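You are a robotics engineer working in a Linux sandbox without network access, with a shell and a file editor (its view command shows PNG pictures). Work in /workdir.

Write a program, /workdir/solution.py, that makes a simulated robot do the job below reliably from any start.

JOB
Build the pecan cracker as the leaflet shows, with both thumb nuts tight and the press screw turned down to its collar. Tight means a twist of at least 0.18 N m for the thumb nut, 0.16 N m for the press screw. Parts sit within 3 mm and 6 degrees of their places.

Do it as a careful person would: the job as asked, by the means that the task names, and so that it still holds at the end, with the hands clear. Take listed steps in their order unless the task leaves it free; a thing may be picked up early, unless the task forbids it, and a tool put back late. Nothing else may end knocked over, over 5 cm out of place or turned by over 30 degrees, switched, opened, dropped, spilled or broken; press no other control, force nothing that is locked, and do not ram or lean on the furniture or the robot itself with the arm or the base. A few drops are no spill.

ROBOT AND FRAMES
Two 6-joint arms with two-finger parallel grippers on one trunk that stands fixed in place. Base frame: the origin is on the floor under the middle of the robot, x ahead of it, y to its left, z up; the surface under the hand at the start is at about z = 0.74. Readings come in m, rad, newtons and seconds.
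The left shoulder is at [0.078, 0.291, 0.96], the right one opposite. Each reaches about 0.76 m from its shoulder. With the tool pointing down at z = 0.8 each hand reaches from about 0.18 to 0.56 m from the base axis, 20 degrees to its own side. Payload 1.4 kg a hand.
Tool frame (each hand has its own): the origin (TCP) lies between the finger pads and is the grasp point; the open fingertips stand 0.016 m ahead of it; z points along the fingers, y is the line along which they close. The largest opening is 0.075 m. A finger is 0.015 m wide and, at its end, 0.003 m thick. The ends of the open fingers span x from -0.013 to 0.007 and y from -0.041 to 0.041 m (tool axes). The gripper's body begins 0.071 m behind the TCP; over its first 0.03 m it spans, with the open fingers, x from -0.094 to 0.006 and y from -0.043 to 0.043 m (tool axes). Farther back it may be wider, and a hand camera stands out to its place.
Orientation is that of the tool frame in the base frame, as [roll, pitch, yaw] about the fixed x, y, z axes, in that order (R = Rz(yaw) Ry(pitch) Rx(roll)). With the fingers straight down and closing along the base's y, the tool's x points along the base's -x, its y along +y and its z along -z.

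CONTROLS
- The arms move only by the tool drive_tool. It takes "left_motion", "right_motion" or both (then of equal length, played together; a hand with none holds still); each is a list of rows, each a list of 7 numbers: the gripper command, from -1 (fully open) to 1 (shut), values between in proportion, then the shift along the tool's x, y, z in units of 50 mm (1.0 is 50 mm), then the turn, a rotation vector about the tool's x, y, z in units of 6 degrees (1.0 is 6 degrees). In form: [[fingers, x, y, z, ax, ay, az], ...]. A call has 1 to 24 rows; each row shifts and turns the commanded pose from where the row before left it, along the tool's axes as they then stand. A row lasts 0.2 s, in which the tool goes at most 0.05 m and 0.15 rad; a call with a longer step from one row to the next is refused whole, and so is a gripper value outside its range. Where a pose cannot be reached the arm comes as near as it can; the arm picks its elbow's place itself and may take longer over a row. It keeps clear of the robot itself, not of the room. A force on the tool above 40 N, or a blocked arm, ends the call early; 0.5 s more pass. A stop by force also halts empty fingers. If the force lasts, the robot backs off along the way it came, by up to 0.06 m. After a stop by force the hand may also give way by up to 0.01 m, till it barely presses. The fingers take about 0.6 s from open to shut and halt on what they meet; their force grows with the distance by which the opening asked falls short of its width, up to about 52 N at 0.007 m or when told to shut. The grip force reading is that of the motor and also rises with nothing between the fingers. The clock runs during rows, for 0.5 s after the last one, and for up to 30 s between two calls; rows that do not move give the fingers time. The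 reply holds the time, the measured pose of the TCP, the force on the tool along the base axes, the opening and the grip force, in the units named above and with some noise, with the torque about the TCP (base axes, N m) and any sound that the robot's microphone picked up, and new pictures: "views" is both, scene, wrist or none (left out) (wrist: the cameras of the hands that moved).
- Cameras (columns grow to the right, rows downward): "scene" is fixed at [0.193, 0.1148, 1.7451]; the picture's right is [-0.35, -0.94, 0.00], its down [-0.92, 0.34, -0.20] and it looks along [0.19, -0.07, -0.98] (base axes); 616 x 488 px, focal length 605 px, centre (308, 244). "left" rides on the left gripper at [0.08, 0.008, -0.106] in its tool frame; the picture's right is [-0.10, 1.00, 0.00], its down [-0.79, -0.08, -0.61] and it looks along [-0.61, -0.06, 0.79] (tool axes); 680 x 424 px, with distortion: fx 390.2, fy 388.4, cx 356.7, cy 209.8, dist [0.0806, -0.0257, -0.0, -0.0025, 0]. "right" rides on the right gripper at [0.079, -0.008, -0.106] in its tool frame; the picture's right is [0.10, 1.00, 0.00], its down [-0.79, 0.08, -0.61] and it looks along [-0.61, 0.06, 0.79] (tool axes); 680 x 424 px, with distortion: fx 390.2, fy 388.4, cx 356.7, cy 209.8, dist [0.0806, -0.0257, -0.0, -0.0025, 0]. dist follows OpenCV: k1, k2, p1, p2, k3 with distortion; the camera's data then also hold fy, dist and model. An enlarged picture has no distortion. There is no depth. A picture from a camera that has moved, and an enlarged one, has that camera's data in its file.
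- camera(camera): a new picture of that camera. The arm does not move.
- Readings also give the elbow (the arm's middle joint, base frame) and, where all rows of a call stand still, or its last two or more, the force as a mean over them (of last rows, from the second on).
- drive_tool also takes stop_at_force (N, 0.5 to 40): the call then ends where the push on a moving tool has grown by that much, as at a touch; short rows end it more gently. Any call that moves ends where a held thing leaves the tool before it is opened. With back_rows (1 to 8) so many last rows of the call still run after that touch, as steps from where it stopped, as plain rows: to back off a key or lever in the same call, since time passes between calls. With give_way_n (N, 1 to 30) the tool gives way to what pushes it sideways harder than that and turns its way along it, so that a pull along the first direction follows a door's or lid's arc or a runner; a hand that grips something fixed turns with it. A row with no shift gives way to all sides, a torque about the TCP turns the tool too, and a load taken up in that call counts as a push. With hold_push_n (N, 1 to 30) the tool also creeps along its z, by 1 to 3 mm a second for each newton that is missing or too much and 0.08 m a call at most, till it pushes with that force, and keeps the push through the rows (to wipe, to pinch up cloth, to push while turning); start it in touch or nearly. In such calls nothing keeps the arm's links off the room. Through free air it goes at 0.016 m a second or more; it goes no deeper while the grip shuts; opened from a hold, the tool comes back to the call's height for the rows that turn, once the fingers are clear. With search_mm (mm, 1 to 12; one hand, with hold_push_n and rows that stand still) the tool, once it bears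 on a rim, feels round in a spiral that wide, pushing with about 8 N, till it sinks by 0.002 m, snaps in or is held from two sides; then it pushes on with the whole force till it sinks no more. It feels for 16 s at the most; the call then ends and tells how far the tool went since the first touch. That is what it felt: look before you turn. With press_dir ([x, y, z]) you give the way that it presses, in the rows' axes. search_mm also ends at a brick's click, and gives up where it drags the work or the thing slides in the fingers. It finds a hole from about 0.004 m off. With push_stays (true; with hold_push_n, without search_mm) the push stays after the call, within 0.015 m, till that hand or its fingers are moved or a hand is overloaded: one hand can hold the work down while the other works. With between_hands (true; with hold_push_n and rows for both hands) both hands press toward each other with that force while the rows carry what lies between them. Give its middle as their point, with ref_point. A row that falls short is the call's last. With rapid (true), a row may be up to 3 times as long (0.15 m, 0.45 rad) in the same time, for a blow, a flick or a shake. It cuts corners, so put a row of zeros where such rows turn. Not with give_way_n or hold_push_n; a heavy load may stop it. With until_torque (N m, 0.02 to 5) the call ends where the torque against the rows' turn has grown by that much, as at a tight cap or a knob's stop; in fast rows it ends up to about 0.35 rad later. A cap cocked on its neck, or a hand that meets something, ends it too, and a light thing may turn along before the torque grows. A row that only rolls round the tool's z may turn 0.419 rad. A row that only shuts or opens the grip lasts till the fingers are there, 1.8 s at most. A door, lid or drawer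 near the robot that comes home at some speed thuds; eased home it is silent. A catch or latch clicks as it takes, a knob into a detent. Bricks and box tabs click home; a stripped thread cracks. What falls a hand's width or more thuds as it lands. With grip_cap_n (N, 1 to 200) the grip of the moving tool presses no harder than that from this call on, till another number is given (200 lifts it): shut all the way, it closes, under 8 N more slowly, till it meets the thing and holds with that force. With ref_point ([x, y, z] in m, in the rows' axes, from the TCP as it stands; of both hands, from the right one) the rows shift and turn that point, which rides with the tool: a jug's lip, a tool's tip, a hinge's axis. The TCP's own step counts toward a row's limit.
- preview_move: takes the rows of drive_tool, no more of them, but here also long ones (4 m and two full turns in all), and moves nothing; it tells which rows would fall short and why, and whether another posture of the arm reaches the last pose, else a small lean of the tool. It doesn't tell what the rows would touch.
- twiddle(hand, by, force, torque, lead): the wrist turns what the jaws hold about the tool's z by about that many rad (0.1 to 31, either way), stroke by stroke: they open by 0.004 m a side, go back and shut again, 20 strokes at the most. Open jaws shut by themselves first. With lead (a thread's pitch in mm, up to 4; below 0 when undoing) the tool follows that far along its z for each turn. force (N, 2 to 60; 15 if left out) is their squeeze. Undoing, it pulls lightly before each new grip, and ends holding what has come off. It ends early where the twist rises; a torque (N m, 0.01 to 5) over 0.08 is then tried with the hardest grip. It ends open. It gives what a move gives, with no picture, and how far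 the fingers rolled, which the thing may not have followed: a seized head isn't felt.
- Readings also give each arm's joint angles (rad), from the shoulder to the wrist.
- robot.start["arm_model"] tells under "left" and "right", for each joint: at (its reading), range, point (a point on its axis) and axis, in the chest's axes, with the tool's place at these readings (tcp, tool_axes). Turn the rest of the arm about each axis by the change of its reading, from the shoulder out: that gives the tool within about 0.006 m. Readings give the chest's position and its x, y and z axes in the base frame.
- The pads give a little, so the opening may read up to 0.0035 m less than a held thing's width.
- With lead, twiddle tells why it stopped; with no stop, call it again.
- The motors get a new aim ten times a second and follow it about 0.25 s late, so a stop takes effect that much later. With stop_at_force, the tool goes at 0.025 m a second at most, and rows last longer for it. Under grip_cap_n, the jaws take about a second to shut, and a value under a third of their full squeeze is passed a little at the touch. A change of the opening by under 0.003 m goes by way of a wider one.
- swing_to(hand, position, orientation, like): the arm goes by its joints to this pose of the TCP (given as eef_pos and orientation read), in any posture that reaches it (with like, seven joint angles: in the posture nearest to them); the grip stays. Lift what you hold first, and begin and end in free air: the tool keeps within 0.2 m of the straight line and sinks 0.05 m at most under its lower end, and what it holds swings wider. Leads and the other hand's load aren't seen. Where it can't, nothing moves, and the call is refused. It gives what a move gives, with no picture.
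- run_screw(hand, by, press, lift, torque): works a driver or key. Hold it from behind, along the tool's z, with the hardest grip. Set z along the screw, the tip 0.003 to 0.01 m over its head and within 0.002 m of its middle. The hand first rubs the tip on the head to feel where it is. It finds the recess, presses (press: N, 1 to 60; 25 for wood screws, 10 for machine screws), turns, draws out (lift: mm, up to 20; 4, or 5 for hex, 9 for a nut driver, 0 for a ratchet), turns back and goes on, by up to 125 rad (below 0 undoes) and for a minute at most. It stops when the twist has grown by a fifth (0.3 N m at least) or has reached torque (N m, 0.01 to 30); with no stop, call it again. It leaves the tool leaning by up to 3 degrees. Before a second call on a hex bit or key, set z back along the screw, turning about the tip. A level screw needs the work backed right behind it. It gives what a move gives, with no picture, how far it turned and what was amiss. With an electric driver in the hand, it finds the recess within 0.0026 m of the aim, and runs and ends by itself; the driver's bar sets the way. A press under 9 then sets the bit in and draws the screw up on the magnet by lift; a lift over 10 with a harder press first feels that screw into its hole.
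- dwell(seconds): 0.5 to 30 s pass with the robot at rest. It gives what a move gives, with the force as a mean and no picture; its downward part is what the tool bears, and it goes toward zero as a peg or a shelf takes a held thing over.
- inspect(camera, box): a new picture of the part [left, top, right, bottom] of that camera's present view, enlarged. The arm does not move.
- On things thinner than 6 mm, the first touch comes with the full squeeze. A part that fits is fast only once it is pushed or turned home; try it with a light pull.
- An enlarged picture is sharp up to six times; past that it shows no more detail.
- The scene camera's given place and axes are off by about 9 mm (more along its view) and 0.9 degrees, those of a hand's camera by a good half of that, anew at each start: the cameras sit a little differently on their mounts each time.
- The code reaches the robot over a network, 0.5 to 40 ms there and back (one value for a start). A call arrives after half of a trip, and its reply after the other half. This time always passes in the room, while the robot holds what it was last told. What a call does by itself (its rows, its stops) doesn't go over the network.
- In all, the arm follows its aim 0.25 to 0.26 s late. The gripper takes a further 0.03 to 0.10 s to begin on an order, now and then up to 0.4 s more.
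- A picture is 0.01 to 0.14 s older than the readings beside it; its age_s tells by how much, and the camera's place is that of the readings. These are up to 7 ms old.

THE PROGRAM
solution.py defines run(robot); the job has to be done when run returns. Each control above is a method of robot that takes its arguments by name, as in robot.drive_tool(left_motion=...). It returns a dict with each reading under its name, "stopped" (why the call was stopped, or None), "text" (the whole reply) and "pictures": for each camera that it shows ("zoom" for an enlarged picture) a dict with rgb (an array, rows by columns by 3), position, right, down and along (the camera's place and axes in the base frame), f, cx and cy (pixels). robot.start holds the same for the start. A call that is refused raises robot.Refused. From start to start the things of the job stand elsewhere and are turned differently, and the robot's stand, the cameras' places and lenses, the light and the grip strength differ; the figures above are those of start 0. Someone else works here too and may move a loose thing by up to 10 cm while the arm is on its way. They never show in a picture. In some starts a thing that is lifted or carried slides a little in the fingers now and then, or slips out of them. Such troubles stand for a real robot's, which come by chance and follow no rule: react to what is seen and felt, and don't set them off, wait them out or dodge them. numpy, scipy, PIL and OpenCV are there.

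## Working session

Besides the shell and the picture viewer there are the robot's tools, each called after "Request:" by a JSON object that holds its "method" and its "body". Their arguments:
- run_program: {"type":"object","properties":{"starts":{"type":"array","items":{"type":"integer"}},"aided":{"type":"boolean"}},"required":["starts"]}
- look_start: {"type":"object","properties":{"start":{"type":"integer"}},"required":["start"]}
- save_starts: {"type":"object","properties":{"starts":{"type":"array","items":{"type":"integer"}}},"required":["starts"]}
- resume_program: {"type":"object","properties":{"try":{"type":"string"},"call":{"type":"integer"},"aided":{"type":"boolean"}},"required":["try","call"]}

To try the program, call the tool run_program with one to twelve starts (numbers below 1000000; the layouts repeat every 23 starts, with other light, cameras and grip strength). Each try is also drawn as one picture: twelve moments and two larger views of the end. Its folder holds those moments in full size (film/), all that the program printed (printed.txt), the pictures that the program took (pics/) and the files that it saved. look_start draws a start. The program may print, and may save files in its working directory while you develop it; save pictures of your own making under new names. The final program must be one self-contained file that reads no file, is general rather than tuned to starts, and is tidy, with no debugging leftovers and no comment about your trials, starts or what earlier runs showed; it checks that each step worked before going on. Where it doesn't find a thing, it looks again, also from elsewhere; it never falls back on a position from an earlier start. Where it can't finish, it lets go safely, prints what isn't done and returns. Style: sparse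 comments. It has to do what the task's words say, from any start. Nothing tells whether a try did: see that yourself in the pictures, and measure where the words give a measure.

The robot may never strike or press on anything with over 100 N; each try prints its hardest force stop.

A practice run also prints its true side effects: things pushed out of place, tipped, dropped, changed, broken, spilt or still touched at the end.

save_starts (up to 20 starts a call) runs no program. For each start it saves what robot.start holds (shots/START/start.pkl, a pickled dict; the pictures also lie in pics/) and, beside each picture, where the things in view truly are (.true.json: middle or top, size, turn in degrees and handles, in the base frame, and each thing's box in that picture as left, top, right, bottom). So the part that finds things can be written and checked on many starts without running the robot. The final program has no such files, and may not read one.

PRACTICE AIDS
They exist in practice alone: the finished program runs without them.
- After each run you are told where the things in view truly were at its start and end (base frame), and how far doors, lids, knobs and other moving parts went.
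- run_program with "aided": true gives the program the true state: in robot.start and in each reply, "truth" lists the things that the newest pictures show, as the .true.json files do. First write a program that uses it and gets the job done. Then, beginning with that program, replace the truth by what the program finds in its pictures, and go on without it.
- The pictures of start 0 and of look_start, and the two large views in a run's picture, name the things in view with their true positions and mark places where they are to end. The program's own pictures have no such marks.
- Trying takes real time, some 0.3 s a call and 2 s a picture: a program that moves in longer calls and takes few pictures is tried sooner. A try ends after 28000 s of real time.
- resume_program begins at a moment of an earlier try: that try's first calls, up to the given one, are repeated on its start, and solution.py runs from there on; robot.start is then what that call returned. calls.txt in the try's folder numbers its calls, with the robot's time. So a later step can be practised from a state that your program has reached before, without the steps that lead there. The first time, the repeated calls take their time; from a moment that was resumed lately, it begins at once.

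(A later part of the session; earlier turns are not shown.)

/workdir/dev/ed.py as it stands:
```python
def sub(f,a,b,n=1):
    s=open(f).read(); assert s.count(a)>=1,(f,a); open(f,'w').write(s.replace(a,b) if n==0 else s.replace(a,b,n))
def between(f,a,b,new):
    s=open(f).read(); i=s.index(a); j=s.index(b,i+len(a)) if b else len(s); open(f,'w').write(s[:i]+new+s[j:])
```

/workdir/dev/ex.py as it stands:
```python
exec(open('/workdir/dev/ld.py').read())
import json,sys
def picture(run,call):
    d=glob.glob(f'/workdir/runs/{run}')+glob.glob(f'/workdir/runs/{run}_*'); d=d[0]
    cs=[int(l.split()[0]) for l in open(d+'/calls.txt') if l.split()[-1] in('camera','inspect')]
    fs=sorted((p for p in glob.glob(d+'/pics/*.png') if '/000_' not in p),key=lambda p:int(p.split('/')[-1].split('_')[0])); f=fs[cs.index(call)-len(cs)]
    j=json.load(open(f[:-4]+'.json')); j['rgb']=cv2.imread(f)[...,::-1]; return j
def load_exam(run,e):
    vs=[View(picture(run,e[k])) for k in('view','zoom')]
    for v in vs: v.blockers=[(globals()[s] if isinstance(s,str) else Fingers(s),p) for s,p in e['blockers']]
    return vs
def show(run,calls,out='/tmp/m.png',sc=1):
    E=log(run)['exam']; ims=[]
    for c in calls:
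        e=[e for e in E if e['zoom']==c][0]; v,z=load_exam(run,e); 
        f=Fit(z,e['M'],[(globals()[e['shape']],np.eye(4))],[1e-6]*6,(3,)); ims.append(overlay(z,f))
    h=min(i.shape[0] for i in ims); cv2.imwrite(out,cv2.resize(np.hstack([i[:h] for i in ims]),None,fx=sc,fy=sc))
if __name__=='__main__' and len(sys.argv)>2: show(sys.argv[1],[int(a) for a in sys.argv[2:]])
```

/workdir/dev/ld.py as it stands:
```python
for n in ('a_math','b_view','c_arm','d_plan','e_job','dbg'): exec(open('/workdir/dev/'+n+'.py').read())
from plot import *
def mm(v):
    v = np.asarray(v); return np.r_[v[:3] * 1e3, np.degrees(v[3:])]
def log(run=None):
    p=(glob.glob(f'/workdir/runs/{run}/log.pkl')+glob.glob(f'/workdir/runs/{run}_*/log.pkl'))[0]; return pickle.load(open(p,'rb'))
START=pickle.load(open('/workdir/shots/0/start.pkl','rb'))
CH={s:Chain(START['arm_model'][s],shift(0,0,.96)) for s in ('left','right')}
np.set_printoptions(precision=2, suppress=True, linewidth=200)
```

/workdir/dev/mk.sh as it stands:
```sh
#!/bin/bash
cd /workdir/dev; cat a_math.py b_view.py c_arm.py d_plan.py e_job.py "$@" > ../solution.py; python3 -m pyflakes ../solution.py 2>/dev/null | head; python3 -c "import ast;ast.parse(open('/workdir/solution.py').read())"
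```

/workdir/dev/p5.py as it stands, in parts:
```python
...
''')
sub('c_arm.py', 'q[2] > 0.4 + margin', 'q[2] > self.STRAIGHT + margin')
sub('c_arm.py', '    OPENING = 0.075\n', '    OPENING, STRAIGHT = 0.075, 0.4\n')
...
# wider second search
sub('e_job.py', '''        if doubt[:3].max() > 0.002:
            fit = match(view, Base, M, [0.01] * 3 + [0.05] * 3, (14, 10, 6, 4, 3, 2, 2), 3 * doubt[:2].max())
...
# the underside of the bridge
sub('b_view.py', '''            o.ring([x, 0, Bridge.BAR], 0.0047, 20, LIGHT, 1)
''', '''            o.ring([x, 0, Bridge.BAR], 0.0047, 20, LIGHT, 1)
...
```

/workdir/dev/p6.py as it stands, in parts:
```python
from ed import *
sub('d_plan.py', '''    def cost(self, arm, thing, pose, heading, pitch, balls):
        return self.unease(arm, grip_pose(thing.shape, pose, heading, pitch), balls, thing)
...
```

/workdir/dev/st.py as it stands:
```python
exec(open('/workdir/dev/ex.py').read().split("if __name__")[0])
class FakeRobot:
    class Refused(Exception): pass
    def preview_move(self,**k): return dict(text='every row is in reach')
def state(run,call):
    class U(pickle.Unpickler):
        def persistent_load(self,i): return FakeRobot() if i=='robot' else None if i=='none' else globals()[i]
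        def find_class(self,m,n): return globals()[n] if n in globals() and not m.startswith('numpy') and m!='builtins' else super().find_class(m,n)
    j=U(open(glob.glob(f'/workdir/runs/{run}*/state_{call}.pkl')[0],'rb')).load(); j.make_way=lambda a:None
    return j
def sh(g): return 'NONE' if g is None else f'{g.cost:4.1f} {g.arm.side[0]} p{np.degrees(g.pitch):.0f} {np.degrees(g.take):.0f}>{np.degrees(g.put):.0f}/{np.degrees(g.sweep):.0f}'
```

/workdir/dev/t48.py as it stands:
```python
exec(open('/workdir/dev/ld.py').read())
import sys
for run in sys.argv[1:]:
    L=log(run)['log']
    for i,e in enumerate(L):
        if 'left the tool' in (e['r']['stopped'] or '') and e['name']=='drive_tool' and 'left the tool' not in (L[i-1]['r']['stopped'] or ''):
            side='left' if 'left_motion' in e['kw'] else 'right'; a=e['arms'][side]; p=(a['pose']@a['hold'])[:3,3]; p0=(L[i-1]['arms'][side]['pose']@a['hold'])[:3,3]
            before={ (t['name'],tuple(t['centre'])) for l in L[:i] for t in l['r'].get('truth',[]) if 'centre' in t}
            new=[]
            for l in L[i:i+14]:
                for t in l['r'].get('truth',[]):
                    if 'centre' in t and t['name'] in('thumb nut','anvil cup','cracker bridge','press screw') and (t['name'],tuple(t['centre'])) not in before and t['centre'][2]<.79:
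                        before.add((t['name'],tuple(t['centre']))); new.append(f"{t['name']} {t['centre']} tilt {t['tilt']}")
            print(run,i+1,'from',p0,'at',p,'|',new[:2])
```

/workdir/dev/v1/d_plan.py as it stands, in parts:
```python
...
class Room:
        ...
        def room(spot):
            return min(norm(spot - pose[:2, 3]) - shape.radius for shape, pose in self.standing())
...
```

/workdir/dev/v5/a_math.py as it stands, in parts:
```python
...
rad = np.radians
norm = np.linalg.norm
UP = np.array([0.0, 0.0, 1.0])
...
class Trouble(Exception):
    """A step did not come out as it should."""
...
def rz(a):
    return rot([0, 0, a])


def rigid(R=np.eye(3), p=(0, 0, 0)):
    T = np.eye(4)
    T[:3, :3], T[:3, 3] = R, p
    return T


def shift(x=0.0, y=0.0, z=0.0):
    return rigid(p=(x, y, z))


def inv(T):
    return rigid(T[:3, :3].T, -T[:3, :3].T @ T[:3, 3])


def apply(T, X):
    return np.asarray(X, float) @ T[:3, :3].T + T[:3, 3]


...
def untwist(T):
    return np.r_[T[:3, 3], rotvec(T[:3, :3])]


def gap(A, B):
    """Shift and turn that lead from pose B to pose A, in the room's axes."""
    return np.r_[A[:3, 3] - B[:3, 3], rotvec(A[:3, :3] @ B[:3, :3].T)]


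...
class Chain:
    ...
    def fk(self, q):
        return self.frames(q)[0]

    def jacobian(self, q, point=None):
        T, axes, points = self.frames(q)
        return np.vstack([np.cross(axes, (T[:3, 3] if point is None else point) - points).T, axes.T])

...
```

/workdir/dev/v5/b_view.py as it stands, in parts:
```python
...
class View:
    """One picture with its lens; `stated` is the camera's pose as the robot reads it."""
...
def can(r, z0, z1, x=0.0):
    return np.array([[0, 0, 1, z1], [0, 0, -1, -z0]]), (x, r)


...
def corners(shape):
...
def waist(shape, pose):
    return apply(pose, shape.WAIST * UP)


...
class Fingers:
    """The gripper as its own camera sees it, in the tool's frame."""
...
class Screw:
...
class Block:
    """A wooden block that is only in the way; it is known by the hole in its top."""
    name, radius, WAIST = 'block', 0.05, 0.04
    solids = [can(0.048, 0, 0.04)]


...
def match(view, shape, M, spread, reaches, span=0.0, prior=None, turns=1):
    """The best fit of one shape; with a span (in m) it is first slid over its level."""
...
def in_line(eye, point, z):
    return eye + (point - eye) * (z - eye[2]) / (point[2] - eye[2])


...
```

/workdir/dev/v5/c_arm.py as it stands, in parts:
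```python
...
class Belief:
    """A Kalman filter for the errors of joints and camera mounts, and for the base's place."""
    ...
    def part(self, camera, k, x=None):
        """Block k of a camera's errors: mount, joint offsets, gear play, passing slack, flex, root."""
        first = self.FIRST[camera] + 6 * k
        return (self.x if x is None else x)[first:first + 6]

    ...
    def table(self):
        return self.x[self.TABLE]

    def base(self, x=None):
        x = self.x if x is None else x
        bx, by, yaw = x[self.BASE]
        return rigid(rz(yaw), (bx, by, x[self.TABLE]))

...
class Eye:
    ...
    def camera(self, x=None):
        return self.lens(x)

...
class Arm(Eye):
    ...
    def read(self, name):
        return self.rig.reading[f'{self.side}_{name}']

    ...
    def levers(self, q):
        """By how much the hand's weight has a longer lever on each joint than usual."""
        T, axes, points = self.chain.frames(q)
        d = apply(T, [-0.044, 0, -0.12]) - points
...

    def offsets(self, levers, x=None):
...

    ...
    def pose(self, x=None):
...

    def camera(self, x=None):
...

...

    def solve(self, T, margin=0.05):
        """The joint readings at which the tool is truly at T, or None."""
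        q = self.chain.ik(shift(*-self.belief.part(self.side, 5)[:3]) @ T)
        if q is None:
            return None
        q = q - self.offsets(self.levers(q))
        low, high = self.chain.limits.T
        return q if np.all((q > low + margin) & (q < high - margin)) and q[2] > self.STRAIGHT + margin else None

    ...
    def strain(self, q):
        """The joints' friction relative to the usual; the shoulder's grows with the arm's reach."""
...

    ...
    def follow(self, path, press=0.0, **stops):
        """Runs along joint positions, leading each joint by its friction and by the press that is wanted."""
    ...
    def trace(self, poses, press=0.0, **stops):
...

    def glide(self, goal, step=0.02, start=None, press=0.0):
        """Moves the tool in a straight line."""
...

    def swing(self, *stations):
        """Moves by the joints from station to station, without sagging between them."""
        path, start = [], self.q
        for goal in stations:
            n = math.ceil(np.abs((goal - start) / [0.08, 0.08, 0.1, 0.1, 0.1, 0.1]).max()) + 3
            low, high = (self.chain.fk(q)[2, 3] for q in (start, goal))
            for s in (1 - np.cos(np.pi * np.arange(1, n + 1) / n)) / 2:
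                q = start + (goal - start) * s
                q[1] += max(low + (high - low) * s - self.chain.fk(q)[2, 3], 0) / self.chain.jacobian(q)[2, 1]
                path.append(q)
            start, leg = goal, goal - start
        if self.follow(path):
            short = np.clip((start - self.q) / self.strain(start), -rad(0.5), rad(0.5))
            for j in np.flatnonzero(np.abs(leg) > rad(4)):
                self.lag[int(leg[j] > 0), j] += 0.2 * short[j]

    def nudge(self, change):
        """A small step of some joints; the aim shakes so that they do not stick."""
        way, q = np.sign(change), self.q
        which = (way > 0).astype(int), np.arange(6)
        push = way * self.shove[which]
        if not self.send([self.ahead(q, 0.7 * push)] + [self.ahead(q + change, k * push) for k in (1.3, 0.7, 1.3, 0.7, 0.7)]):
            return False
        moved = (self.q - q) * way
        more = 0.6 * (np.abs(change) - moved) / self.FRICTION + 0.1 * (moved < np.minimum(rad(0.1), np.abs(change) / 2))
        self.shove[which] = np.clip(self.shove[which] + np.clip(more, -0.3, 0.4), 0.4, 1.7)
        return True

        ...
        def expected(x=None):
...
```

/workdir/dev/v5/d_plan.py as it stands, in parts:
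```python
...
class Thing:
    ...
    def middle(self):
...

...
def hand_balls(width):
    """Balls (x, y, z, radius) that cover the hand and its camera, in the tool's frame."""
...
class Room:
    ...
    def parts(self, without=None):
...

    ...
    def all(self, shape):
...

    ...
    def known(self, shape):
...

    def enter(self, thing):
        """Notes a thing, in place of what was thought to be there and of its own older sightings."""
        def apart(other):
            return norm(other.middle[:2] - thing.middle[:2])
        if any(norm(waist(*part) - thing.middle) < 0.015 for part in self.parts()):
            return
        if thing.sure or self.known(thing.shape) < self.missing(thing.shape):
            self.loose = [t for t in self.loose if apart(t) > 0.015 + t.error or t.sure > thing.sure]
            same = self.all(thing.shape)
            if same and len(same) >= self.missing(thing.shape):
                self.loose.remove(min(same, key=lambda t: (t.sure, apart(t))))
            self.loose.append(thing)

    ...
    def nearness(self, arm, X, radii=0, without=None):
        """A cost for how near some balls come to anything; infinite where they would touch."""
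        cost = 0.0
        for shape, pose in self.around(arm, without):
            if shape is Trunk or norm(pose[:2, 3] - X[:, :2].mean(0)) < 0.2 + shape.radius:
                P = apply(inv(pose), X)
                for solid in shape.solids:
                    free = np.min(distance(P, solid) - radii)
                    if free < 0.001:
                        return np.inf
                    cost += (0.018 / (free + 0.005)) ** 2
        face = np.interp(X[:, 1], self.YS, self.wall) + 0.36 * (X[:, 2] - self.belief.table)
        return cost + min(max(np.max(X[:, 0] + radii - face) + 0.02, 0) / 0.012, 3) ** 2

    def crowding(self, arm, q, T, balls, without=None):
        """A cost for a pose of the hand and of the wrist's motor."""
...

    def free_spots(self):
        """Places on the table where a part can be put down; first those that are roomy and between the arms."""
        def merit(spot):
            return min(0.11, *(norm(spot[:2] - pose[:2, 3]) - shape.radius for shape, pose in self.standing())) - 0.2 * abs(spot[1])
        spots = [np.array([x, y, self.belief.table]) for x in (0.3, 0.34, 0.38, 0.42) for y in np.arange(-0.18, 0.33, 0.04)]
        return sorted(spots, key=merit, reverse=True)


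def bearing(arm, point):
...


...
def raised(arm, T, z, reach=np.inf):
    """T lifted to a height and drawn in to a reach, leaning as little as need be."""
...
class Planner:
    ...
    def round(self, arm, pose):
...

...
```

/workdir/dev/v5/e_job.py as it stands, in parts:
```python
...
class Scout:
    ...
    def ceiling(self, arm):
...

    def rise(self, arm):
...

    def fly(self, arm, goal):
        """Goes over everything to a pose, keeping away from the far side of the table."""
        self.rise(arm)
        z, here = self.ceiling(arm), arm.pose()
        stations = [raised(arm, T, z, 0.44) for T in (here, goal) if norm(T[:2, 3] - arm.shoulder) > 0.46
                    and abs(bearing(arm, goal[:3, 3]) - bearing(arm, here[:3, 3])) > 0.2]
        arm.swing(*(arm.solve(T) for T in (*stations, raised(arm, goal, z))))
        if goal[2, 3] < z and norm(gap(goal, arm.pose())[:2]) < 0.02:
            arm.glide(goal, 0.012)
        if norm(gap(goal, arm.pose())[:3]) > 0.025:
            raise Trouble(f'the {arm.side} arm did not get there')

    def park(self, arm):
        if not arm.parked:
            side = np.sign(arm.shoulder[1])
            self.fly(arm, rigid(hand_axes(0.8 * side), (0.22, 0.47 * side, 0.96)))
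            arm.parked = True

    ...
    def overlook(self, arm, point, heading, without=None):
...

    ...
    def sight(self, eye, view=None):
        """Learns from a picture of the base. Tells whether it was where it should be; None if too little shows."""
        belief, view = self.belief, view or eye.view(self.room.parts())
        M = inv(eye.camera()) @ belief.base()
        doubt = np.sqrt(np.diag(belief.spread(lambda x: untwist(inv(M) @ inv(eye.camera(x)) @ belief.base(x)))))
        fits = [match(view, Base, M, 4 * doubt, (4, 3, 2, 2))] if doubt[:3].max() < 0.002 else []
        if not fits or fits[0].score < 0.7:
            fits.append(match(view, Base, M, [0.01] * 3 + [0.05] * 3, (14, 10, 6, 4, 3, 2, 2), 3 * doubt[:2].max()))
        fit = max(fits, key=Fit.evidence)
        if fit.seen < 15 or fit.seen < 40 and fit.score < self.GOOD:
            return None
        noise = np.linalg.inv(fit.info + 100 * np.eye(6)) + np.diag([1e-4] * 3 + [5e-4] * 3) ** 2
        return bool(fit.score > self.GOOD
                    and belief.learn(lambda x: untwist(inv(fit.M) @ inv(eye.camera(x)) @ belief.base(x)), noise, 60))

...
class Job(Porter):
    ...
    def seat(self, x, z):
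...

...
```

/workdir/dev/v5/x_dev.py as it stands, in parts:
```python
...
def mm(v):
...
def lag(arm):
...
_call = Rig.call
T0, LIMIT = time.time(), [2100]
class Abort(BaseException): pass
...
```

```bash
cd /workdir/dev; python3 - <<'E'
from ed import *
between('c_arm.py','    def swing(self, *stations):','    def nudge(','''    def route(self, *stations):
        """The joints' way from station to station, without sagging between them."""
        path = []
        for start, goal in zip(stations, stations[1:]):
            n = math.ceil(np.abs((goal - start) / [0.08, 0.08, 0.1, 0.1, 0.1, 0.1]).max()) + 3
            low, high = (self.chain.fk(q)[2, 3] for q in (start, goal))
            for s in (1 - np.cos(np.pi * np.arange(1, n + 1) / n)) / 2:
                q = start + (goal - start) * s
                q[1] += max(low + (high - low) * s - self.chain.fk(q)[2, 3], 0) / self.chain.jacobian(q)[2, 1]
                path.append(q)
        return path

    def swing(self, *stations):
        """Moves through the stations, and learns the joints' friction from where it ends."""
        start, goal = (self.q, *stations)[-2:]
        if self.follow(self.route(self.q, *stations)):
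            short = np.clip((goal - self.q) / self.strain(goal), -rad(0.5), rad(0.5))
            for j in np.flatnonzero(np.abs(goal - start) > rad(4)):
                self.lag[int(goal[j] > start[j]), j] += 0.2 * short[j]

''')
sub('c_arm.py','''    def solve(self, T, margin=0.05):''','''    def expected(self, q):
        """Where the tool would truly be at some joint readings."""
        return shift(*self.belief.part(self.side, 5)[:3]) @ self.chain.fk(q + self.offsets(self.levers(q)))

    def solve(self, T, margin=0.05):''')
sub('d_plan.py','''        face = np.interp(X[:, 1], self.YS, self.wall) + 0.36 * (X[:, 2] - self.belief.table)
        return cost + min(max(np.max(X[:, 0] + radii - face) + 0.02, 0) / 0.012, 3) ** 2
''','''        return cost + min(max(self.overreach(X, radii) + 0.02, 0) / 0.012, 3) ** 2

    def overreach(self, X, radii):
        """How far some balls reach past the leaflet's face."""
        return np.max(X[:, 0] + radii - np.interp(X[:, 1], self.YS, self.wall) - 0.36 * (X[:, 2] - self.belief.table))
''')
sub('d_plan.py','''    def free_spots(self):''','''    def lets_pass(self, arm, T, balls):
        """Whether a hand at T is clear of all that is known, and above what may have been overlooked."""
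        q, X = arm.solve(T), apply(T, balls[:, :3])
        unseen = Block.height if self.known(Screw) or arm.holds is Screw else Screw.height
        return (q is not None and np.min(X[:, 2] - balls[:, 3]) > self.belief.table + unseen - 0.005
                and self.overreach(X, balls[:, 3]) < 0 and self.crowding(arm, q, T, balls) < np.inf)

    def free_spots(self):''')
sub('b_view.py',"name, radius, WAIST = 'block', 0.05, 0.04\n    solids = [can(0.048, 0, 0.04)]","name, radius, height, WAIST = 'block', 0.05, 0.04, 0.04\n    solids = [can(0.048, 0, height)]")
sub('d_plan.py','''        if any(norm(waist(*part) - thing.middle) < 0.015 for part in self.parts()):
            return
''','''        if any(self.mimics(thing, apply(pose, (shape.height - 0.005) * UP)) for shape, pose in self.parts()):
            return
''')
sub('d_plan.py','''    def enter(self, thing):''','''    def mimics(self, thing, point):
        """Whether a sighting is just that of a fitted part at a point, taken for something else."""
        return (norm(in_line(thing.eye.camera()[:3, 3], thing.middle, point[2]) - point) < 0.014
                and not (thing.sure and thing.middle[2] > point[2] + 0.008))

    def enter(self, thing):''')
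between('e_job.py','    def fly(self, arm, goal):','    def park(','''    def skim(self, arm, way, last):
        """Follows a way as far below it as things allow, so that a part that slips does not fall far.
        It ends at most `last` below."""
        held = apply(arm.hold, corners(arm.holds))
        balls = np.vstack([hand_balls(arm.width), np.pad(held, ((0, 0), (0, 1)))]) + [0, 0, 0, 0.025]
        poses = [arm.expected(q) for q in way]
        drops = np.array([max(itertools.takewhile(lambda d: self.room.lets_pass(arm, shift(z=-d) @ T, balls),
                                                  np.arange(0, 0.2, 0.01)), default=0) for T in poses])
        drops[-1] = np.clip(last, 0, drops[-1])
        along = np.cumsum([0] + [norm(gap(B, A) * np.repeat([1, 0.08], 3)) for A, B in zip(poses, poses[1:])])
        drops = np.min(drops + 1.5 * (np.abs(along - along[:, None]) - 0.02).clip(0), 1)
        poses = [shift(z=-d) @ T for d, T in zip(drops, poses)]
        arm.glide(poses[0], 0.012)
        arm.trace(poses[1:])

    def fly(self, arm, goal):
        """Goes over everything to a pose, keeping away from the far side of the table."""
        z = self.ceiling(arm)
        low = arm.holds and arm.pose()[2, 3] < z - 0.04
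        if not low:
            self.rise(arm)
        here = arm.pose()
        stations = [raised(arm, T, z, 0.44) for T in (here, goal) if norm(T[:2, 3] - arm.shoulder) > 0.46
                    and abs(bearing(arm, goal[:3, 3]) - bearing(arm, here[:3, 3])) > 0.2]
        stations = [arm.solve(T) for T in (*stations, raised(arm, goal, z))]
        if low:
            self.skim(arm, arm.route(arm.solve(raised(arm, here, z)), *stations), z - goal[2, 3])
        else:
            arm.swing(*stations)
        if goal[2, 3] < z and norm(gap(goal, arm.pose())[:2]) < 0.02:
            arm.glide(goal, 0.012)
        if norm(gap(goal, arm.pose())[:3]) > 0.025:
            raise Trouble(f'the {arm.side} arm did not get there')

''')
sub('e_job.py','''        if not fits or fits[0].score < 0.7:
            fits.append(match(view, Base, M, [0.01] * 3 + [0.05] * 3, (14, 10, 6, 4, 3, 2, 2), 3 * doubt[:2].max()))
''','''        for turn in (0, -0.08, 0.08) if doubt[5] > 0.02 else (0,):
            if all(fit.score < 0.7 for fit in fits):
                fits.append(match(view, Base, M @ rigid(rz(turn)), [0.01] * 3 + [0.05] * 3, (14, 10, 6, 4, 3, 2, 2),
                                  3 * doubt[:2].max()))
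''')
E
head -40 /workdir/runs/037_start32/trace.txt | cut -c1-170; ls /workdir/runs/037_start3[24]/ /workdir/runs/037_start2[56]/| grep state | tr '\n' ' '; grep -n " insert\| fetch" /workdir/runs/037_start34/trace.txt
```

```text
   2 mount Cup 0
   5  survey scene
   7   exam scene Base:0.97/291 Base:0.97/292 OK [404.04 -51.51 734.78] d [ 3.19 -0.69 -5.22 -0.29  0.34 -0.32] | cracker base err [ -8.61 -19.22  -4.73] tilt 0 yaw -0.9
   8   sight scene 0.97/292 True s0.6 [ 1.98  3.32 -6.02 -0.42 -0.38 -0.16] | cracker base err [ -6.34 -13.21   0.42] tilt 0 yaw -1.1
   9   exam scene Cup:0.56/120 Nut:0.88/208 Nut:0.82/207 OK [ 412.78 -371.93  736.58] d [ 4.72  2.93 -3.42 -0.01  0.01 -1.96] | thumb nut err [ -8.22 -14.93  -2.92] tilt 
  10   exam scene Cup:0.61/120 Nut:0.97/212 Nut:0.85/209 OK [ 269.15 -168.05  738.03] d [ 3.16  6.36 -1.97 -0.02 -0.05 -2.1 ] | thumb nut err [ -6.85 -13.05  -1.47] tilt 
  11   exam scene Cup:0.68/120 Nut:0.74/218 Cup:0.93/120 OK [230.26  -7.2  735.32] d [ 3.67  5.97 -4.68 -0.05 -0.02  0.  ] | anvil cup err [ -4.75 -12.19  -4.68] tilt 0 y
  12   exam scene Screw:0.59/147 Screw:0.41/140 NO [ 696.32 -335.58  739.83] d [-12.65  19.88  -0.17  -0.05   0.04  27.92] | oak block err [241.34 -45.54  17.33] tilt 0 y
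  13   exam scene Screw:0.96/114 Screw:0.96/113 OK [ 338.64 -253.59  749.62] d [-0.32  8.76  9.62  0.02 -0.01 16.07] | press screw err [-11.36  -9.6   10.12] tilt 0 yaw -
  14   exam scene Screw:0.39/127 Screw:0.14/137 NO [309.13 542.79 739.99] d [-10.71   2.57  -0.01  -0.02   0.    48.27] | berry sprig err [-228.87  -63.2    -8.51] tilt 0
  14  calibrate right
  16   sight right 0.89/287 True s4.0 [ 3.17  5.34 -5.27 -0.73  0.93 -3.02] | cracker base err [ 1.03 -3.61  0.31] tilt 0 yaw -0.9
  18   sight right 0.88/300 True s3.6 [ 0.1   0.64 -0.2  -0.25  0.19 -0.27] | cracker base err [ 3.55 -5.06  0.36] tilt 0 yaw -0.8
  20   sight right 0.91/284 True s3.5 [ 0.15 -0.8   0.33 -0.22 -0.46 -0.07] | cracker base err [ 3.88 -4.46  0.39] tilt 0 yaw -0.7
  22   sight right 0.96/277 True s1.5 [-0.34  0.04  0.56 -0.04  0.05  0.2 ] | cracker base err [ 4.28 -3.85  0.3 ] tilt 0 yaw -0.7
  22   survey right .
  24   sight right 0.88/285 True s2.7 [ 0.83 -1.05 -0.71 -0.13 -0.38  0.07] | cracker base err [ 4.28 -4.09  0.25] tilt 0 yaw -0.6
  24   survey right .
  25    exam right Bridge:0.85/227 Bridge:0.85/227 OK [280.09 136.19 737.62] d [-2.23 10.31 -2.13 -0.03 -0.01 -0.25] | cracker bridge err [ 5.09 -2.8  -2.38] tilt 0 yaw -
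  26    exam right Cup:0.92/120 Cup:0.97/120 OK [237.87   3.77 735.88] d [ 0.08  0.96 -3.86 -0.15 -0.15 -0.  ] | anvil cup err [ 2.84 -1.2  -4.12] tilt 0 yaw -0.0
  28   sight right 0.92/306 True s1.8 [ 0.44 -0.95  0.35 -0.01 -0.07  0.11] | cracker base err [ 4.52 -4.56  0.26] tilt 0 yaw -0.5
  28   survey right .
  30   sight right 0.88/285 True s2.4 [-0.79  0.65  0.2   0.    0.19  0.05] | cracker base err [ 4.4  -4.23  0.17] tilt 0 yaw -0.6
  30   survey right .
  32   sight right 0.86/292 True s1.5 [ 0.09  0.83  0.68  0.14  0.13 -0.06] | cracker base err [ 4.74 -4.35  0.17] tilt 0 yaw -0.5
  32   survey right .
  32   fingers True 8 1.9 [-2.13 -0.5  -7.05 -0.29 -0.03 -0.07] [-0.16 -0.03  0.14 -0.53  0.46 -3.99]
  32  calibrate left
  36   sight left 0.42/318 False s1.9 [-0.48  1.84 -1.46 -0.19  2.06 -1.66] | cracker base err [ 4.49 -4.3   0.29] tilt 0 yaw -0.5
  36   sight left 0.42/318 False s1.9 [-0.48  1.84 -1.46 -0.19  2.06 -1.66] | cracker base err [ 4.49 -4.3   0.29] tilt 0 yaw -0.5
  36   TROUBLE the base is not where it was
  36 recover left True
  38 recover right True
  38 mount Cup 0
  40  survey scene
  42   exam scene Base:0.97/292 Base:0.97/292 OK [418.03 -36.57 738.62] d [ 1.75  0.02 -1.17  0.09  0.03 -0.28] | cracker base err [ 5.06 -4.66 -0.88] tilt 0 yaw -0.4
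  43   sight scene 0.97/292 True s0.2 [ 1.9   3.53 -1.83  0.13 -0.14 -0.18] | cracker base err [ 4.38 -4.22  0.27] tilt 0 yaw -0.5
  44   exam scene Screw:0.59/148 Screw:0.38/153 NO [ 710.62 -326.02  739.39] d [-17.48  14.09  -0.41  -0.04   0.06  52.25] | oak block err [255.64 -35.98  16.89] tilt 0 y
  45   exam scene Screw:0.34/127 Screw:0.13/139 NO [317.97 554.05 739.66] d [-11.66  -5.84  -0.14  -0.     0.01  29.76] | berry sprig err [-220.02  -51.95   -8.84] tilt 0
  45  calibrate left
state_103.pkl state_123.pkl state_155.pkl state_174.pkl state_201.pkl state_313.pkl state_335.pkl state_361.pkl state_50.pkl state_500.pkl state_519.pkl state_543.pkl state_73.pkl state_115.pkl state_119.pkl state_141.pkl state_170.pkl state_189.pkl state_194.pkl state_214.pkl state_219.pkl state_249.pkl state_283.pkl state_418.pkl state_440.pkl state_465.pkl state_53.pkl state_590.pkl state_606.pkl state_634.pkl state_73.pkl state_96.pkl state_114.pkl state_144.pkl state_166.pkl state_197.pkl state_218.pkl state_222.pkl state_243.pkl state_271.pkl state_381.pkl state_478.pkl state_511.pkl state_616.pkl state_636.pkl state_659.pkl state_91.pkl state_109.pkl state_125.pkl state_149.pkl state_188.pkl state_208.pkl state_232.pkl state_348.pkl state_367.pkl state_371.pkl state_440.pkl state_55.pkl state_568.pkl state_581.pkl state_74.pkl 49:  55  fetch Cup T[ 398. -136.  758.]
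62:  74  insert Grip(6.9 left p35 take-13 put-82 sw0) 0
86: 109  fetch Bridge T[ 399. -136.  831.]
99: 125  fetch Bridge T[ 399. -136.  831.]
115: 149  insert Grip(3.3 right p28 take36 put99 sw0) 0
139: 188  fetch Nut T[ 339. -139.  854.]
154: 208  insert Grip(4.0 right p14 take-52 put120 sw180) -0.060
235: 348  fetch Nut T[ 458. -133.  854.]
248: 367  insert Grip(4.2 right p21 take23 put113 sw180) 0.060
257: 371  fetch Nut T[ 458. -133.  854.]
297: 440  fetch Nut T[ 458. -133.  854.]
363: 568  fetch Nut T[ 458. -133.  854.]
376: 581  fetch Nut T[ 458. -133.  854.]
```

```bash
cd /workdir/dev; cat > t49.py <<'E'
exec(open('/workdir/dev/st.py').read())
import time,re
L=log('037_start32')['log']; e=L[35]; v=View(picture('037_start32',36))
b=Belief(); b.x=L[34]['x']
cam=e['arms']['left']['cam']; v.blockers=[(Fingers(.075),inv(cam)@e['arms']['left']['pose'])]
M=inv(cam)@b.base()
for turn in (0,-.08,.08):
    f=match(v,Base,M@rigid(rz(turn)),[.01]*3+[.05]*3,(14,10,6,4,3,2,2),.03); print(turn,f.score,f.seen,mm(untwist(inv(M)@f.M)))
for run in ('037_start34','037_start32','037_start26','037_start25','032_start4','032_start8','032_start10'):
    for l in open(glob.glob(f'/workdir/runs/{run}*/trace.txt')[0]):
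        if re.match(r' *\d+ +insert',l):
            c=int(l.split()[0]); j=state(run,c); arm=j.grip.arm; x=float(l.split()[-1])
            if not arm.holds or arm.pose()[2,3]>j.ceiling(arm)-.04: continue
            rec=[]
            arm.glide=lambda T,*a,**k: rec.append(T)
            arm.trace=lambda Ts,*a,**k: rec.extend(Ts)
            t=time.process_time()
            try: j.overlook(arm,j.seat(x/2,.06)[:3,3],j.grip.put)
            except Trouble as ex: assert 'did not get' in str(ex),ex
            ok=all(arm.solve(T,.01) is not None for T in rec)
            P=np.array([(T@arm.hold)[:3,3] for T in rec]); d=np.r_[0,np.cumsum(norm(np.diff(P[:,:2],axis=0),axis=1))]
            s=np.linspace(0,d[-1],9)
            print(run[4:],c,arm.holds.name[:6],ok,f'{time.process_time()-t:.1f}s n{len(rec)} len {d[-1]:.2f}',np.round(np.interp(s,d,P[:,2]-.74)*1e3), f'maxstep {np.abs(np.diff(P[:,2])).max():.3f}')
E
python3 t49.py
```

```text
0 0.42138364779874216 318 [ 1.32 -4.26 -1.53 -0.18  2.02 -1.65]
-0.08 0.9270833333333334 288 [-5.4  -2.23  5.45 -0.72  0.94 -5.94]
0.08 0.3883495145631068 309 [-2.4  -9.37  1.89 -0.79  1.92  1.52]
start34 74 anvil  True 2.2s n33 len 0.47 [ 68.  70.  67.  68.  69.  70.  71.  92. 152.] maxstep 0.026
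start34 149 bridge True 1.0s n29 len 0.26 [ 67.  70.  79. 124. 148. 146. 145. 148. 149.] maxstep 0.026
start34 208 thumb  True 1.7s n29 len 0.18 [ 67.  66.  67.  67.  86.  98. 129. 149. 146.] maxstep 0.020
start34 367 thumb  True 0.6s n14 len 0.18 [ 62.  63.  64.  64.  65.  74. 105. 140. 150.] maxstep 0.034
start32 114 anvil  True 0.5s n14 len 0.17 [ 66.  70.  66.  80.  93. 105. 117. 138. 142.] maxstep 0.021
start32 166 bridge True 0.4s n16 len 0.26 [ 65.  66.  70.  87. 113. 133. 146. 146. 146.] maxstep 0.029
start32 218 thumb  True 0.5s n14 len 0.20 [ 67.  70.  67.  70.  99. 136. 147. 151. 149.] maxstep 0.036
start32 243 thumb  True 0.5s n19 len 0.38 [ 76.  76.  76.  66.  99. 140. 148. 149. 150.] maxstep 0.031
start32 478 thumb  True 1.6s n31 len 0.32 [ 62.  70.  70.  71. 122. 152. 152. 153. 154.] maxstep 0.016
start32 636 press  True 0.8s n10 len 0.16 [ 63.  66.  67.  68.  72.  86. 117. 146. 148.] maxstep 0.037
start26 73 anvil  True 0.5s n8 len 0.19 [ 66.  68.  80.  98. 117. 134. 141. 144. 153.] maxstep 0.031
start26 115 bridge True 0.7s n23 len 0.21 [ 65.  78. 114. 122. 124. 137. 148. 158. 157.] maxstep 0.021
start26 141 bridge True 0.5s n23 len 0.21 [ 66.  84. 126. 134. 126. 138. 149. 150. 158.] maxstep 0.021
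start26 189 thumb  True 0.7s n18 len 0.20 [ 67.  69.  72. 100. 133. 144. 145. 148. 157.] maxstep 0.028
start26 214 thumb  True 1.1s n23 len 0.29 [ 66.  66.  68. 108. 139. 152. 147. 150. 157.] maxstep 0.031
start26 249 thumb  True 0.6s n12 len 0.14 [ 65.  67.  68.  72.  82.  97. 124. 149. 155.] maxstep 0.028
start26 440 thumb  True 0.8s n20 len 0.23 [ 62.  62.  63.  90. 121. 137. 150. 152. 163.] maxstep 0.029
start26 606 press  True 1.0s n11 len 0.17 [122. 121.  98.  72.  77. 101. 131. 155. 158.] maxstep 0.034
start25 73 anvil  True 0.7s n15 len 0.24 [ 65.  65.  65.  65.  65.  72.  90. 122. 138.] maxstep 0.034
start25 123 bridge True 0.7s n27 len 0.20 [ 66.  70.  75. 114. 147. 145. 152. 149. 146.] maxstep 0.026
start25 174 thumb  True 0.9s n26 len 0.11 [ 65.  66.  90. 113. 126. 136. 144. 145. 145.] maxstep 0.019
start25 335 thumb  True 1.5s n27 len 0.42 [ 61.  61.  61.  61.  62.  62.  82. 122. 144.] maxstep 0.025
start25 519 press  True 1.4s n20 len 0.11 [ 61.  62.  61.  61.  61.  62.  96. 135. 146.] maxstep 0.025
start4 91 anvil  True 0.7s n11 len 0.09 [ 66.  69.  72.  84. 105. 124. 143. 152. 149.] maxstep 0.024
start4 136 bridge True 1.1s n20 len 0.28 [ 66.  69.  71.  73.  74.  74.  86. 128. 149.] maxstep 0.027
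start4 190 thumb  True 1.3s n29 len 0.16 [ 66.  82.  94. 118. 128. 137. 150. 150. 149.] maxstep 0.011
start4 386 thumb  True 1.3s n20 len 0.34 [ 62.  64.  62.  63.  94. 135. 152. 146. 155.] maxstep 0.051
start4 644 press  True 1.4s n20 len 0.22 [ 64.  67.  64.  64.  65.  66.  94. 141. 158.] maxstep 0.037
start8 90 anvil  True 1.2s n27 len 0.34 [ 65.  65.  66.  66.  67.  73. 126. 149. 149.] maxstep 0.042
start8 140 bridge True 0.5s n15 len 0.27 [ 65.  65.  71.  76.  92. 128. 148. 148. 148.] maxstep 0.046
start8 194 thumb  True 0.6s n16 len 0.18 [ 66.  77.  89. 103. 121. 144. 151. 152. 152.] maxstep 0.028
start8 408 thumb  True 1.5s n20 len 0.24 [ 62.  63.  64.  64.  64.  64.  96. 142. 154.] maxstep 0.018
start8 670 press  True 1.4s n18 len 0.17 [ 71.  68.  61.  63.  64.  70. 101. 145. 157.] maxstep 0.034
start10 88 anvil  True 0.8s n21 len 0.22 [ 65.  69.  68.  71.  89. 129. 152. 150. 149.] maxstep 0.032
start10 133 bridge True 1.1s n19 len 0.14 [ 65.  66.  67.  78.  79.  89. 122. 149. 149.] maxstep 0.020
start10 181 thumb  True 1.1s n14 len 0.20 [ 65.  69.  65.  65.  66.  70. 105. 143. 150.] maxstep 0.029
start10 385 thumb  True 1.1s n12 len 0.12 [ 61.  61.  62.  63.  71. 100. 128. 151. 154.] maxstep 0.030
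start10 739 press  True 1.2s n16 len 0.10 [ 62.  62.  63.  65.  79. 109. 136. 155. 156.] maxstep 0.024
```

```bash
cd /workdir/dev; sed -i 's/time.time(), \[2100\]/time.time(), [4500]/' x_dev.py; ./mk.sh x_dev.py; nproc
```

```text
2
```

Request:
{"method": "run_program", "body": {"starts": [34,32,26], "aided": true}}

```text
start 34: the program ran to its end; ended at 1512 s after 827 calls; force stops 0; side effects: none; picture: runs/038_start34/film.png
truly, at the start (base frame, m): cracker base middle [0.393, -0.139, 0.798], turned -177.0 degrees; anvil cup middle [0.647, 0.156, 0.753], turned -119.0 degrees; cracker bridge middle [0.607, -0.032, 0.752], turned -58.0 degrees; thumb nut middle [0.409, -0.348, 0.748], turned 18.0 degrees; thumb nut middle [0.29, -0.31, 0.748], turned -112.0 degrees; press screw middle [0.65, -0.168, 0.777], turned -41.0 degrees; oak block middle [0.505, -0.29, 0.76], turned -90.0 degrees; berry sprig middle [0.588, 0.606, 0.786], turned -90.0 degrees
truly, at the end (base frame, m): cracker base middle [0.393, -0.14, 0.798], turned -177.0 degrees; anvil cup middle [0.392, -0.14, 0.771], turned 154.0 degrees; cracker bridge middle [0.393, -0.14, 0.843], turned 3.0 degrees; thumb nut middle [0.453, -0.136, 0.855], turned 91.0 degrees; thumb nut middle [0.333, -0.143, 0.855], turned 36.0 degrees; press screw middle [0.393, -0.14, 0.857], turned 25.0 degrees; oak block middle [0.505, -0.29, 0.76], turned -90.0 degrees; berry sprig middle [0.588, 0.606, 0.786], turned -90.0 degrees
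Setback: the anvil cup is not where it was
Setback: the right arm was stopped in row 1 (right hand): the held thing left the tool; the commanded pose is now the measured one
Setback: the right arm was stopped in row 1 (right hand): the held thing left the tool; the commanded pose is now the measured one

start 32: the program ran to its end; ended at 1378 s after 755 calls; force stops 0; side effects: none; picture: runs/038_start32/film.png
truly, at the start (base frame, m): cracker base middle [0.413, -0.032, 0.798], turned -64.0 degrees; anvil cup middle [0.235, 0.005, 0.753], turned -166.0 degrees; cracker bridge middle [0.275, 0.139, 0.752], turned 102.0 degrees; thumb nut middle [0.276, -0.155, 0.748], turned -3.0 degrees; thumb nut middle [0.421, -0.357, 0.748], turned -94.0 degrees; press screw middle [0.35, -0.244, 0.777], turned -13.0 degrees; oak block middle [0.455, -0.29, 0.76], turned -90.0 degrees; cracker leaflet middle [0.65, 0.049, 0.873], turned -97.0 degrees; whole pecan middle [0.718, -0.279, 0.755], turned -4.0 degrees
truly, at the end (base frame, m): cracker base middle [0.413, -0.032, 0.798], turned -64.0 degrees; anvil cup middle [0.413, -0.032, 0.771], turned 131.0 degrees; cracker bridge middle [0.413, -0.032, 0.843], turned 116.0 degrees; thumb nut middle [0.439, -0.086, 0.855], turned -31.0 degrees; thumb nut middle [0.387, 0.022, 0.855], turned 95.0 degrees; press screw middle [0.413, -0.032, 0.857], turned 77.0 degrees; oak block middle [0.455, -0.29, 0.76], turned -90.0 degrees; berry sprig middle [0.538, 0.606, 0.786], turned -90.0 degrees
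Setback: the thumb nut is not where it was

start 26: the program ran to its end; ended at 1288 s after 685 calls; force stops 0; side effects: none; picture: runs/038_start26/film.png
truly, at the start (base frame, m): cracker base middle [0.376, -0.011, 0.798], turned -49.0 degrees; anvil cup middle [0.201, 0.083, 0.753], turned 128.0 degrees; cracker bridge middle [0.443, 0.168, 0.752], turned -139.0 degrees; thumb nut middle [0.526, -0.187, 0.748], turned -115.0 degrees; thumb nut middle [0.205, -0.056, 0.748], turned 88.0 degrees; press screw middle [0.217, -0.194, 0.777], turned 120.0 degrees; oak block middle [0.405, -0.24, 0.76], turned -90.0 degrees; cracker leaflet middle [0.639, 0.132, 0.873], turned -87.0 degrees
truly, at the end (base frame, m): cracker base middle [0.376, -0.011, 0.798], turned -49.0 degrees; anvil cup middle [0.376, -0.012, 0.771], turned 132.0 degrees; cracker bridge middle [0.377, -0.012, 0.843], turned -49.0 degrees; thumb nut middle [0.415, -0.057, 0.855], turned -48.0 degrees; thumb nut middle [0.337, 0.034, 0.855], turned 134.0 degrees; press screw middle [0.377, -0.012, 0.857], turned -147.0 degrees; oak block middle [0.405, -0.24, 0.76], turned -90.0 degrees; berry sprig middle [0.488, 0.656, 0.786], turned -90.0 degrees
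Setback: the right arm was stopped in row 21 (right hand): the held thing left the tool; the commanded pose is now the measured one
```

```bash
cd /workdir/dev; python3 t48.py 038_start34 038_start26 038_start32; for r in 34 32 26; do echo == $r; grep -E "pull|TROUBLE|STOPPED|REACH|SOUND|END|plan|place" /workdir/runs/038_start$r/trace.txt | sed -E 's/ +/ /g' | cut -c1-170; done
```

```text
038_start34 151 from [ 0.4  -0.14  0.78] at [ 0.4  -0.14  0.78] | []
038_start34 176 from [ 0.39 -0.14  0.79] at [ 0.39 -0.14  0.79] | []
038_start26 494 from [ 0.42 -0.06  0.85] at [ 0.44 -0.07  0.85] | []
== 34
 62 plan Grip(6.9 left p35 take-13 put-82 sw0)
 66 TROUBLE the anvil cup is not where it was
 77 plan None
 78 plan Grip(1.4 left p48 take-10 put-10 sw0)
 94 place T[380. 100. 740.] tilt 0
 124 plan Grip(6.0 right p21 take52 put6 sw0)
 151 STOPPED drive_tool stopped in row 1 (right hand): the held thing left the tool; the commanded pose is now the measured one
 152 TROUBLE the right arm was stopped in row 1 (right hand): the held thing left the tool; the commanded pose is now the measured one
 164 plan Grip(9.3 right p21 take16 put6 sw0)
 176 STOPPED drive_tool stopped in row 1 (right hand): the held thing left the tool; the commanded pose is now the measured one
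 177 TROUBLE the right arm was stopped in row 1 (right hand): the held thing left the tool; the commanded pose is now the measured one
 189 plan Grip(9.4 right p21 take16 put6 sw0)
 235 plan Grip(4.5 right p35 take16 put77 sw0)
 287 plan Grip(4.0 right p14 take-52 put120 sw180)
 328 plan Grip(3.4 right p14 take120 put120 sw180)
 418 STOPPED drive_tool stopped in row 7 (right hand): the torque grew by the amount asked; the commanded pose is now the measured one
 430 pull False [0.05, 0.07, 0.05, 0.08, 0.09]
 435 STOPPED drive_tool stopped in row 7 (right hand): the torque grew by the amount asked; the commanded pose is now the measured one
 447 pull False [0.1, 0.13, 0.06, 0.1, 0.11]
 458 STOPPED drive_tool stopped in row 13 (right hand): the torque grew by the amount asked; the commanded pose is now the measured one
 467 pull True [0.2, 0.43]
 479 plan Grip(4.3 right p21 take23 put113 sw180)
 518 plan Grip(3.7 right p14 take113 put113 sw180)
 614 STOPPED drive_tool stopped in row 8 (right hand): the torque grew by the amount asked; the commanded pose is now the measured one
 626 pull True [0.17, 0.27, 0.35, 0.38, 0.45]
 639 plan Grip(9.8 right p41 take50 put56 sw90)
 640 plan Grip(1.2 right p40 take23 put23 sw0)
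 658 place T[380. 100. 740.] tilt 0
 677 plan Grip(2.8 right p21 take49 put116 sw180)
 717 plan Grip(2.4 right p14 take116 put116 sw180)
 819 pull True [0.21, 0.34, 0.34, 0.47]
 827 END 1511.8 cpu 146.856929434
== 32
 64 plan Grip(6.4 right p21 take89 put26 sw0)
 112 plan Grip(2.5 right p21 take63 put77 sw0)
 147 STOPPED drive_tool stopped in row 4 (right hand): it sank and bears again, or is held from two sides; the commanded pose is now the measured one
 162 plan Grip(4.3 right p14 take92 put133 sw180)
 166 TROUBLE the thumb nut is not where it was
 176 plan Grip(5.1 right p7 take-90 put123 sw180)
 217 plan Grip(3.5 right p14 take133 put133 sw180)
 245 STOPPED drive_tool stopped in row 7 (right hand): the torque grew by the amount asked; the commanded pose is now the measured one
 258 pull False [0.06, 0.1, 0.12, 0.09, 0.08]
 280 STOPPED drive_tool stopped in row 9 (right hand): the torque grew by the amount asked; the commanded pose is now the measured one
 293 pull False [0.13, 0.09, 0.09, 0.09, 0.07]
 355 pull True [0.32, 0.49]
 376 plan Grip(5.0 right p14 take135 put118 sw180)
 415 plan Grip(3.2 right p14 take118 put118 sw180)
 481 STOPPED drive_tool stopped in row 5 (right hand): the torque grew by the amount asked; the commanded pose is now the measured one
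 493 pull False [0.09, 0.08, 0.09, 0.07, 0.09]
 531 STOPPED drive_tool stopped in row 4 (right hand): the torque grew by the amount asked; the commanded pose is now the measured one
 543 pull True [0.2, 0.36, 0.34, 0.35, 0.41]
 556 plan Grip(3.3 right p21 take376 put106 sw150)
 591 plan Grip(2.2 right p21 take126 put126 sw180)
 649 STOPPED drive_tool stopped in row 5 (right hand): the torque grew by the amount asked; the commanded pose is now the measured one
 661 pull False [0.04, 0.08, 0.1, 0.1, 0.1]
 674 STOPPED drive_tool stopped in row 5 (right hand): the torque grew by the amount asked; the commanded pose is now the measured one
 686 pull False [0.09, 0.12, 0.07, 0.08, 0.12]
 697 STOPPED drive_tool stopped in row 5 (right hand): the torque grew by the amount asked; the commanded pose is now the measured one
 709 pull False [0.12, 0.11, 0.1, 0.1, 0.05]
 747 pull True [0.19, 0.47]
 755 END 1378.5 cpu 143.386171281
== 26
 60 plan Grip(9.8 right p-8 take29 put32 sw0)
 107 plan Grip(2.1 left p21 take-59 put31 sw0)
 138 STOPPED drive_tool stopped in row 4 (left hand): it sank and bears again, or is held from two sides; the commanded pose is now the measured one
 150 plan Grip(14.0 left p0 take-28 put46 sw180)
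 193 plan Grip(3.4 left p14 take46 put46 sw180)
 276 STOPPED drive_tool stopped in row 6 (left hand): the torque grew by the amount asked; the commanded pose is now the measured one
 288 pull False [0.1, 0.09, 0.08, 0.12, 0.07]
 307 STOPPED drive_tool stopped in row 11 (left hand): the torque grew by the amount asked; the commanded pose is now the measured one
 317 pull True [0.14, 0.39, 0.55]
 330 plan Grip(3.6 right p14 take13 put124 sw180)
 376 plan Grip(3.2 right p14 take124 put124 sw180)
 489 pull False [0.13, 0.11, 0.08, 0.09, 0.1]
 494 STOPPED drive_tool stopped in row 21 (right hand): the held thing left the tool; the commanded pose is now the measured one
 495 TROUBLE the right arm was stopped in row 21 (right hand): the held thing left the tool; the commanded pose is now the measured one
 499 plan Grip(6.2 right p21 take113 put113 sw180)
 519 pull True [0.34, 0.52]
 531 plan Grip(5.0 right p7 take29 put122 sw180)
 569 plan Grip(2.1 right p14 take122 put122 sw180)
 668 STOPPED drive_tool stopped in row 4 (right hand): the torque grew by the amount asked; the commanded pose is now the measured one
 677 pull True [0.21, 0.51]
 685 END 1288.0 cpu 102.56637323700001
```

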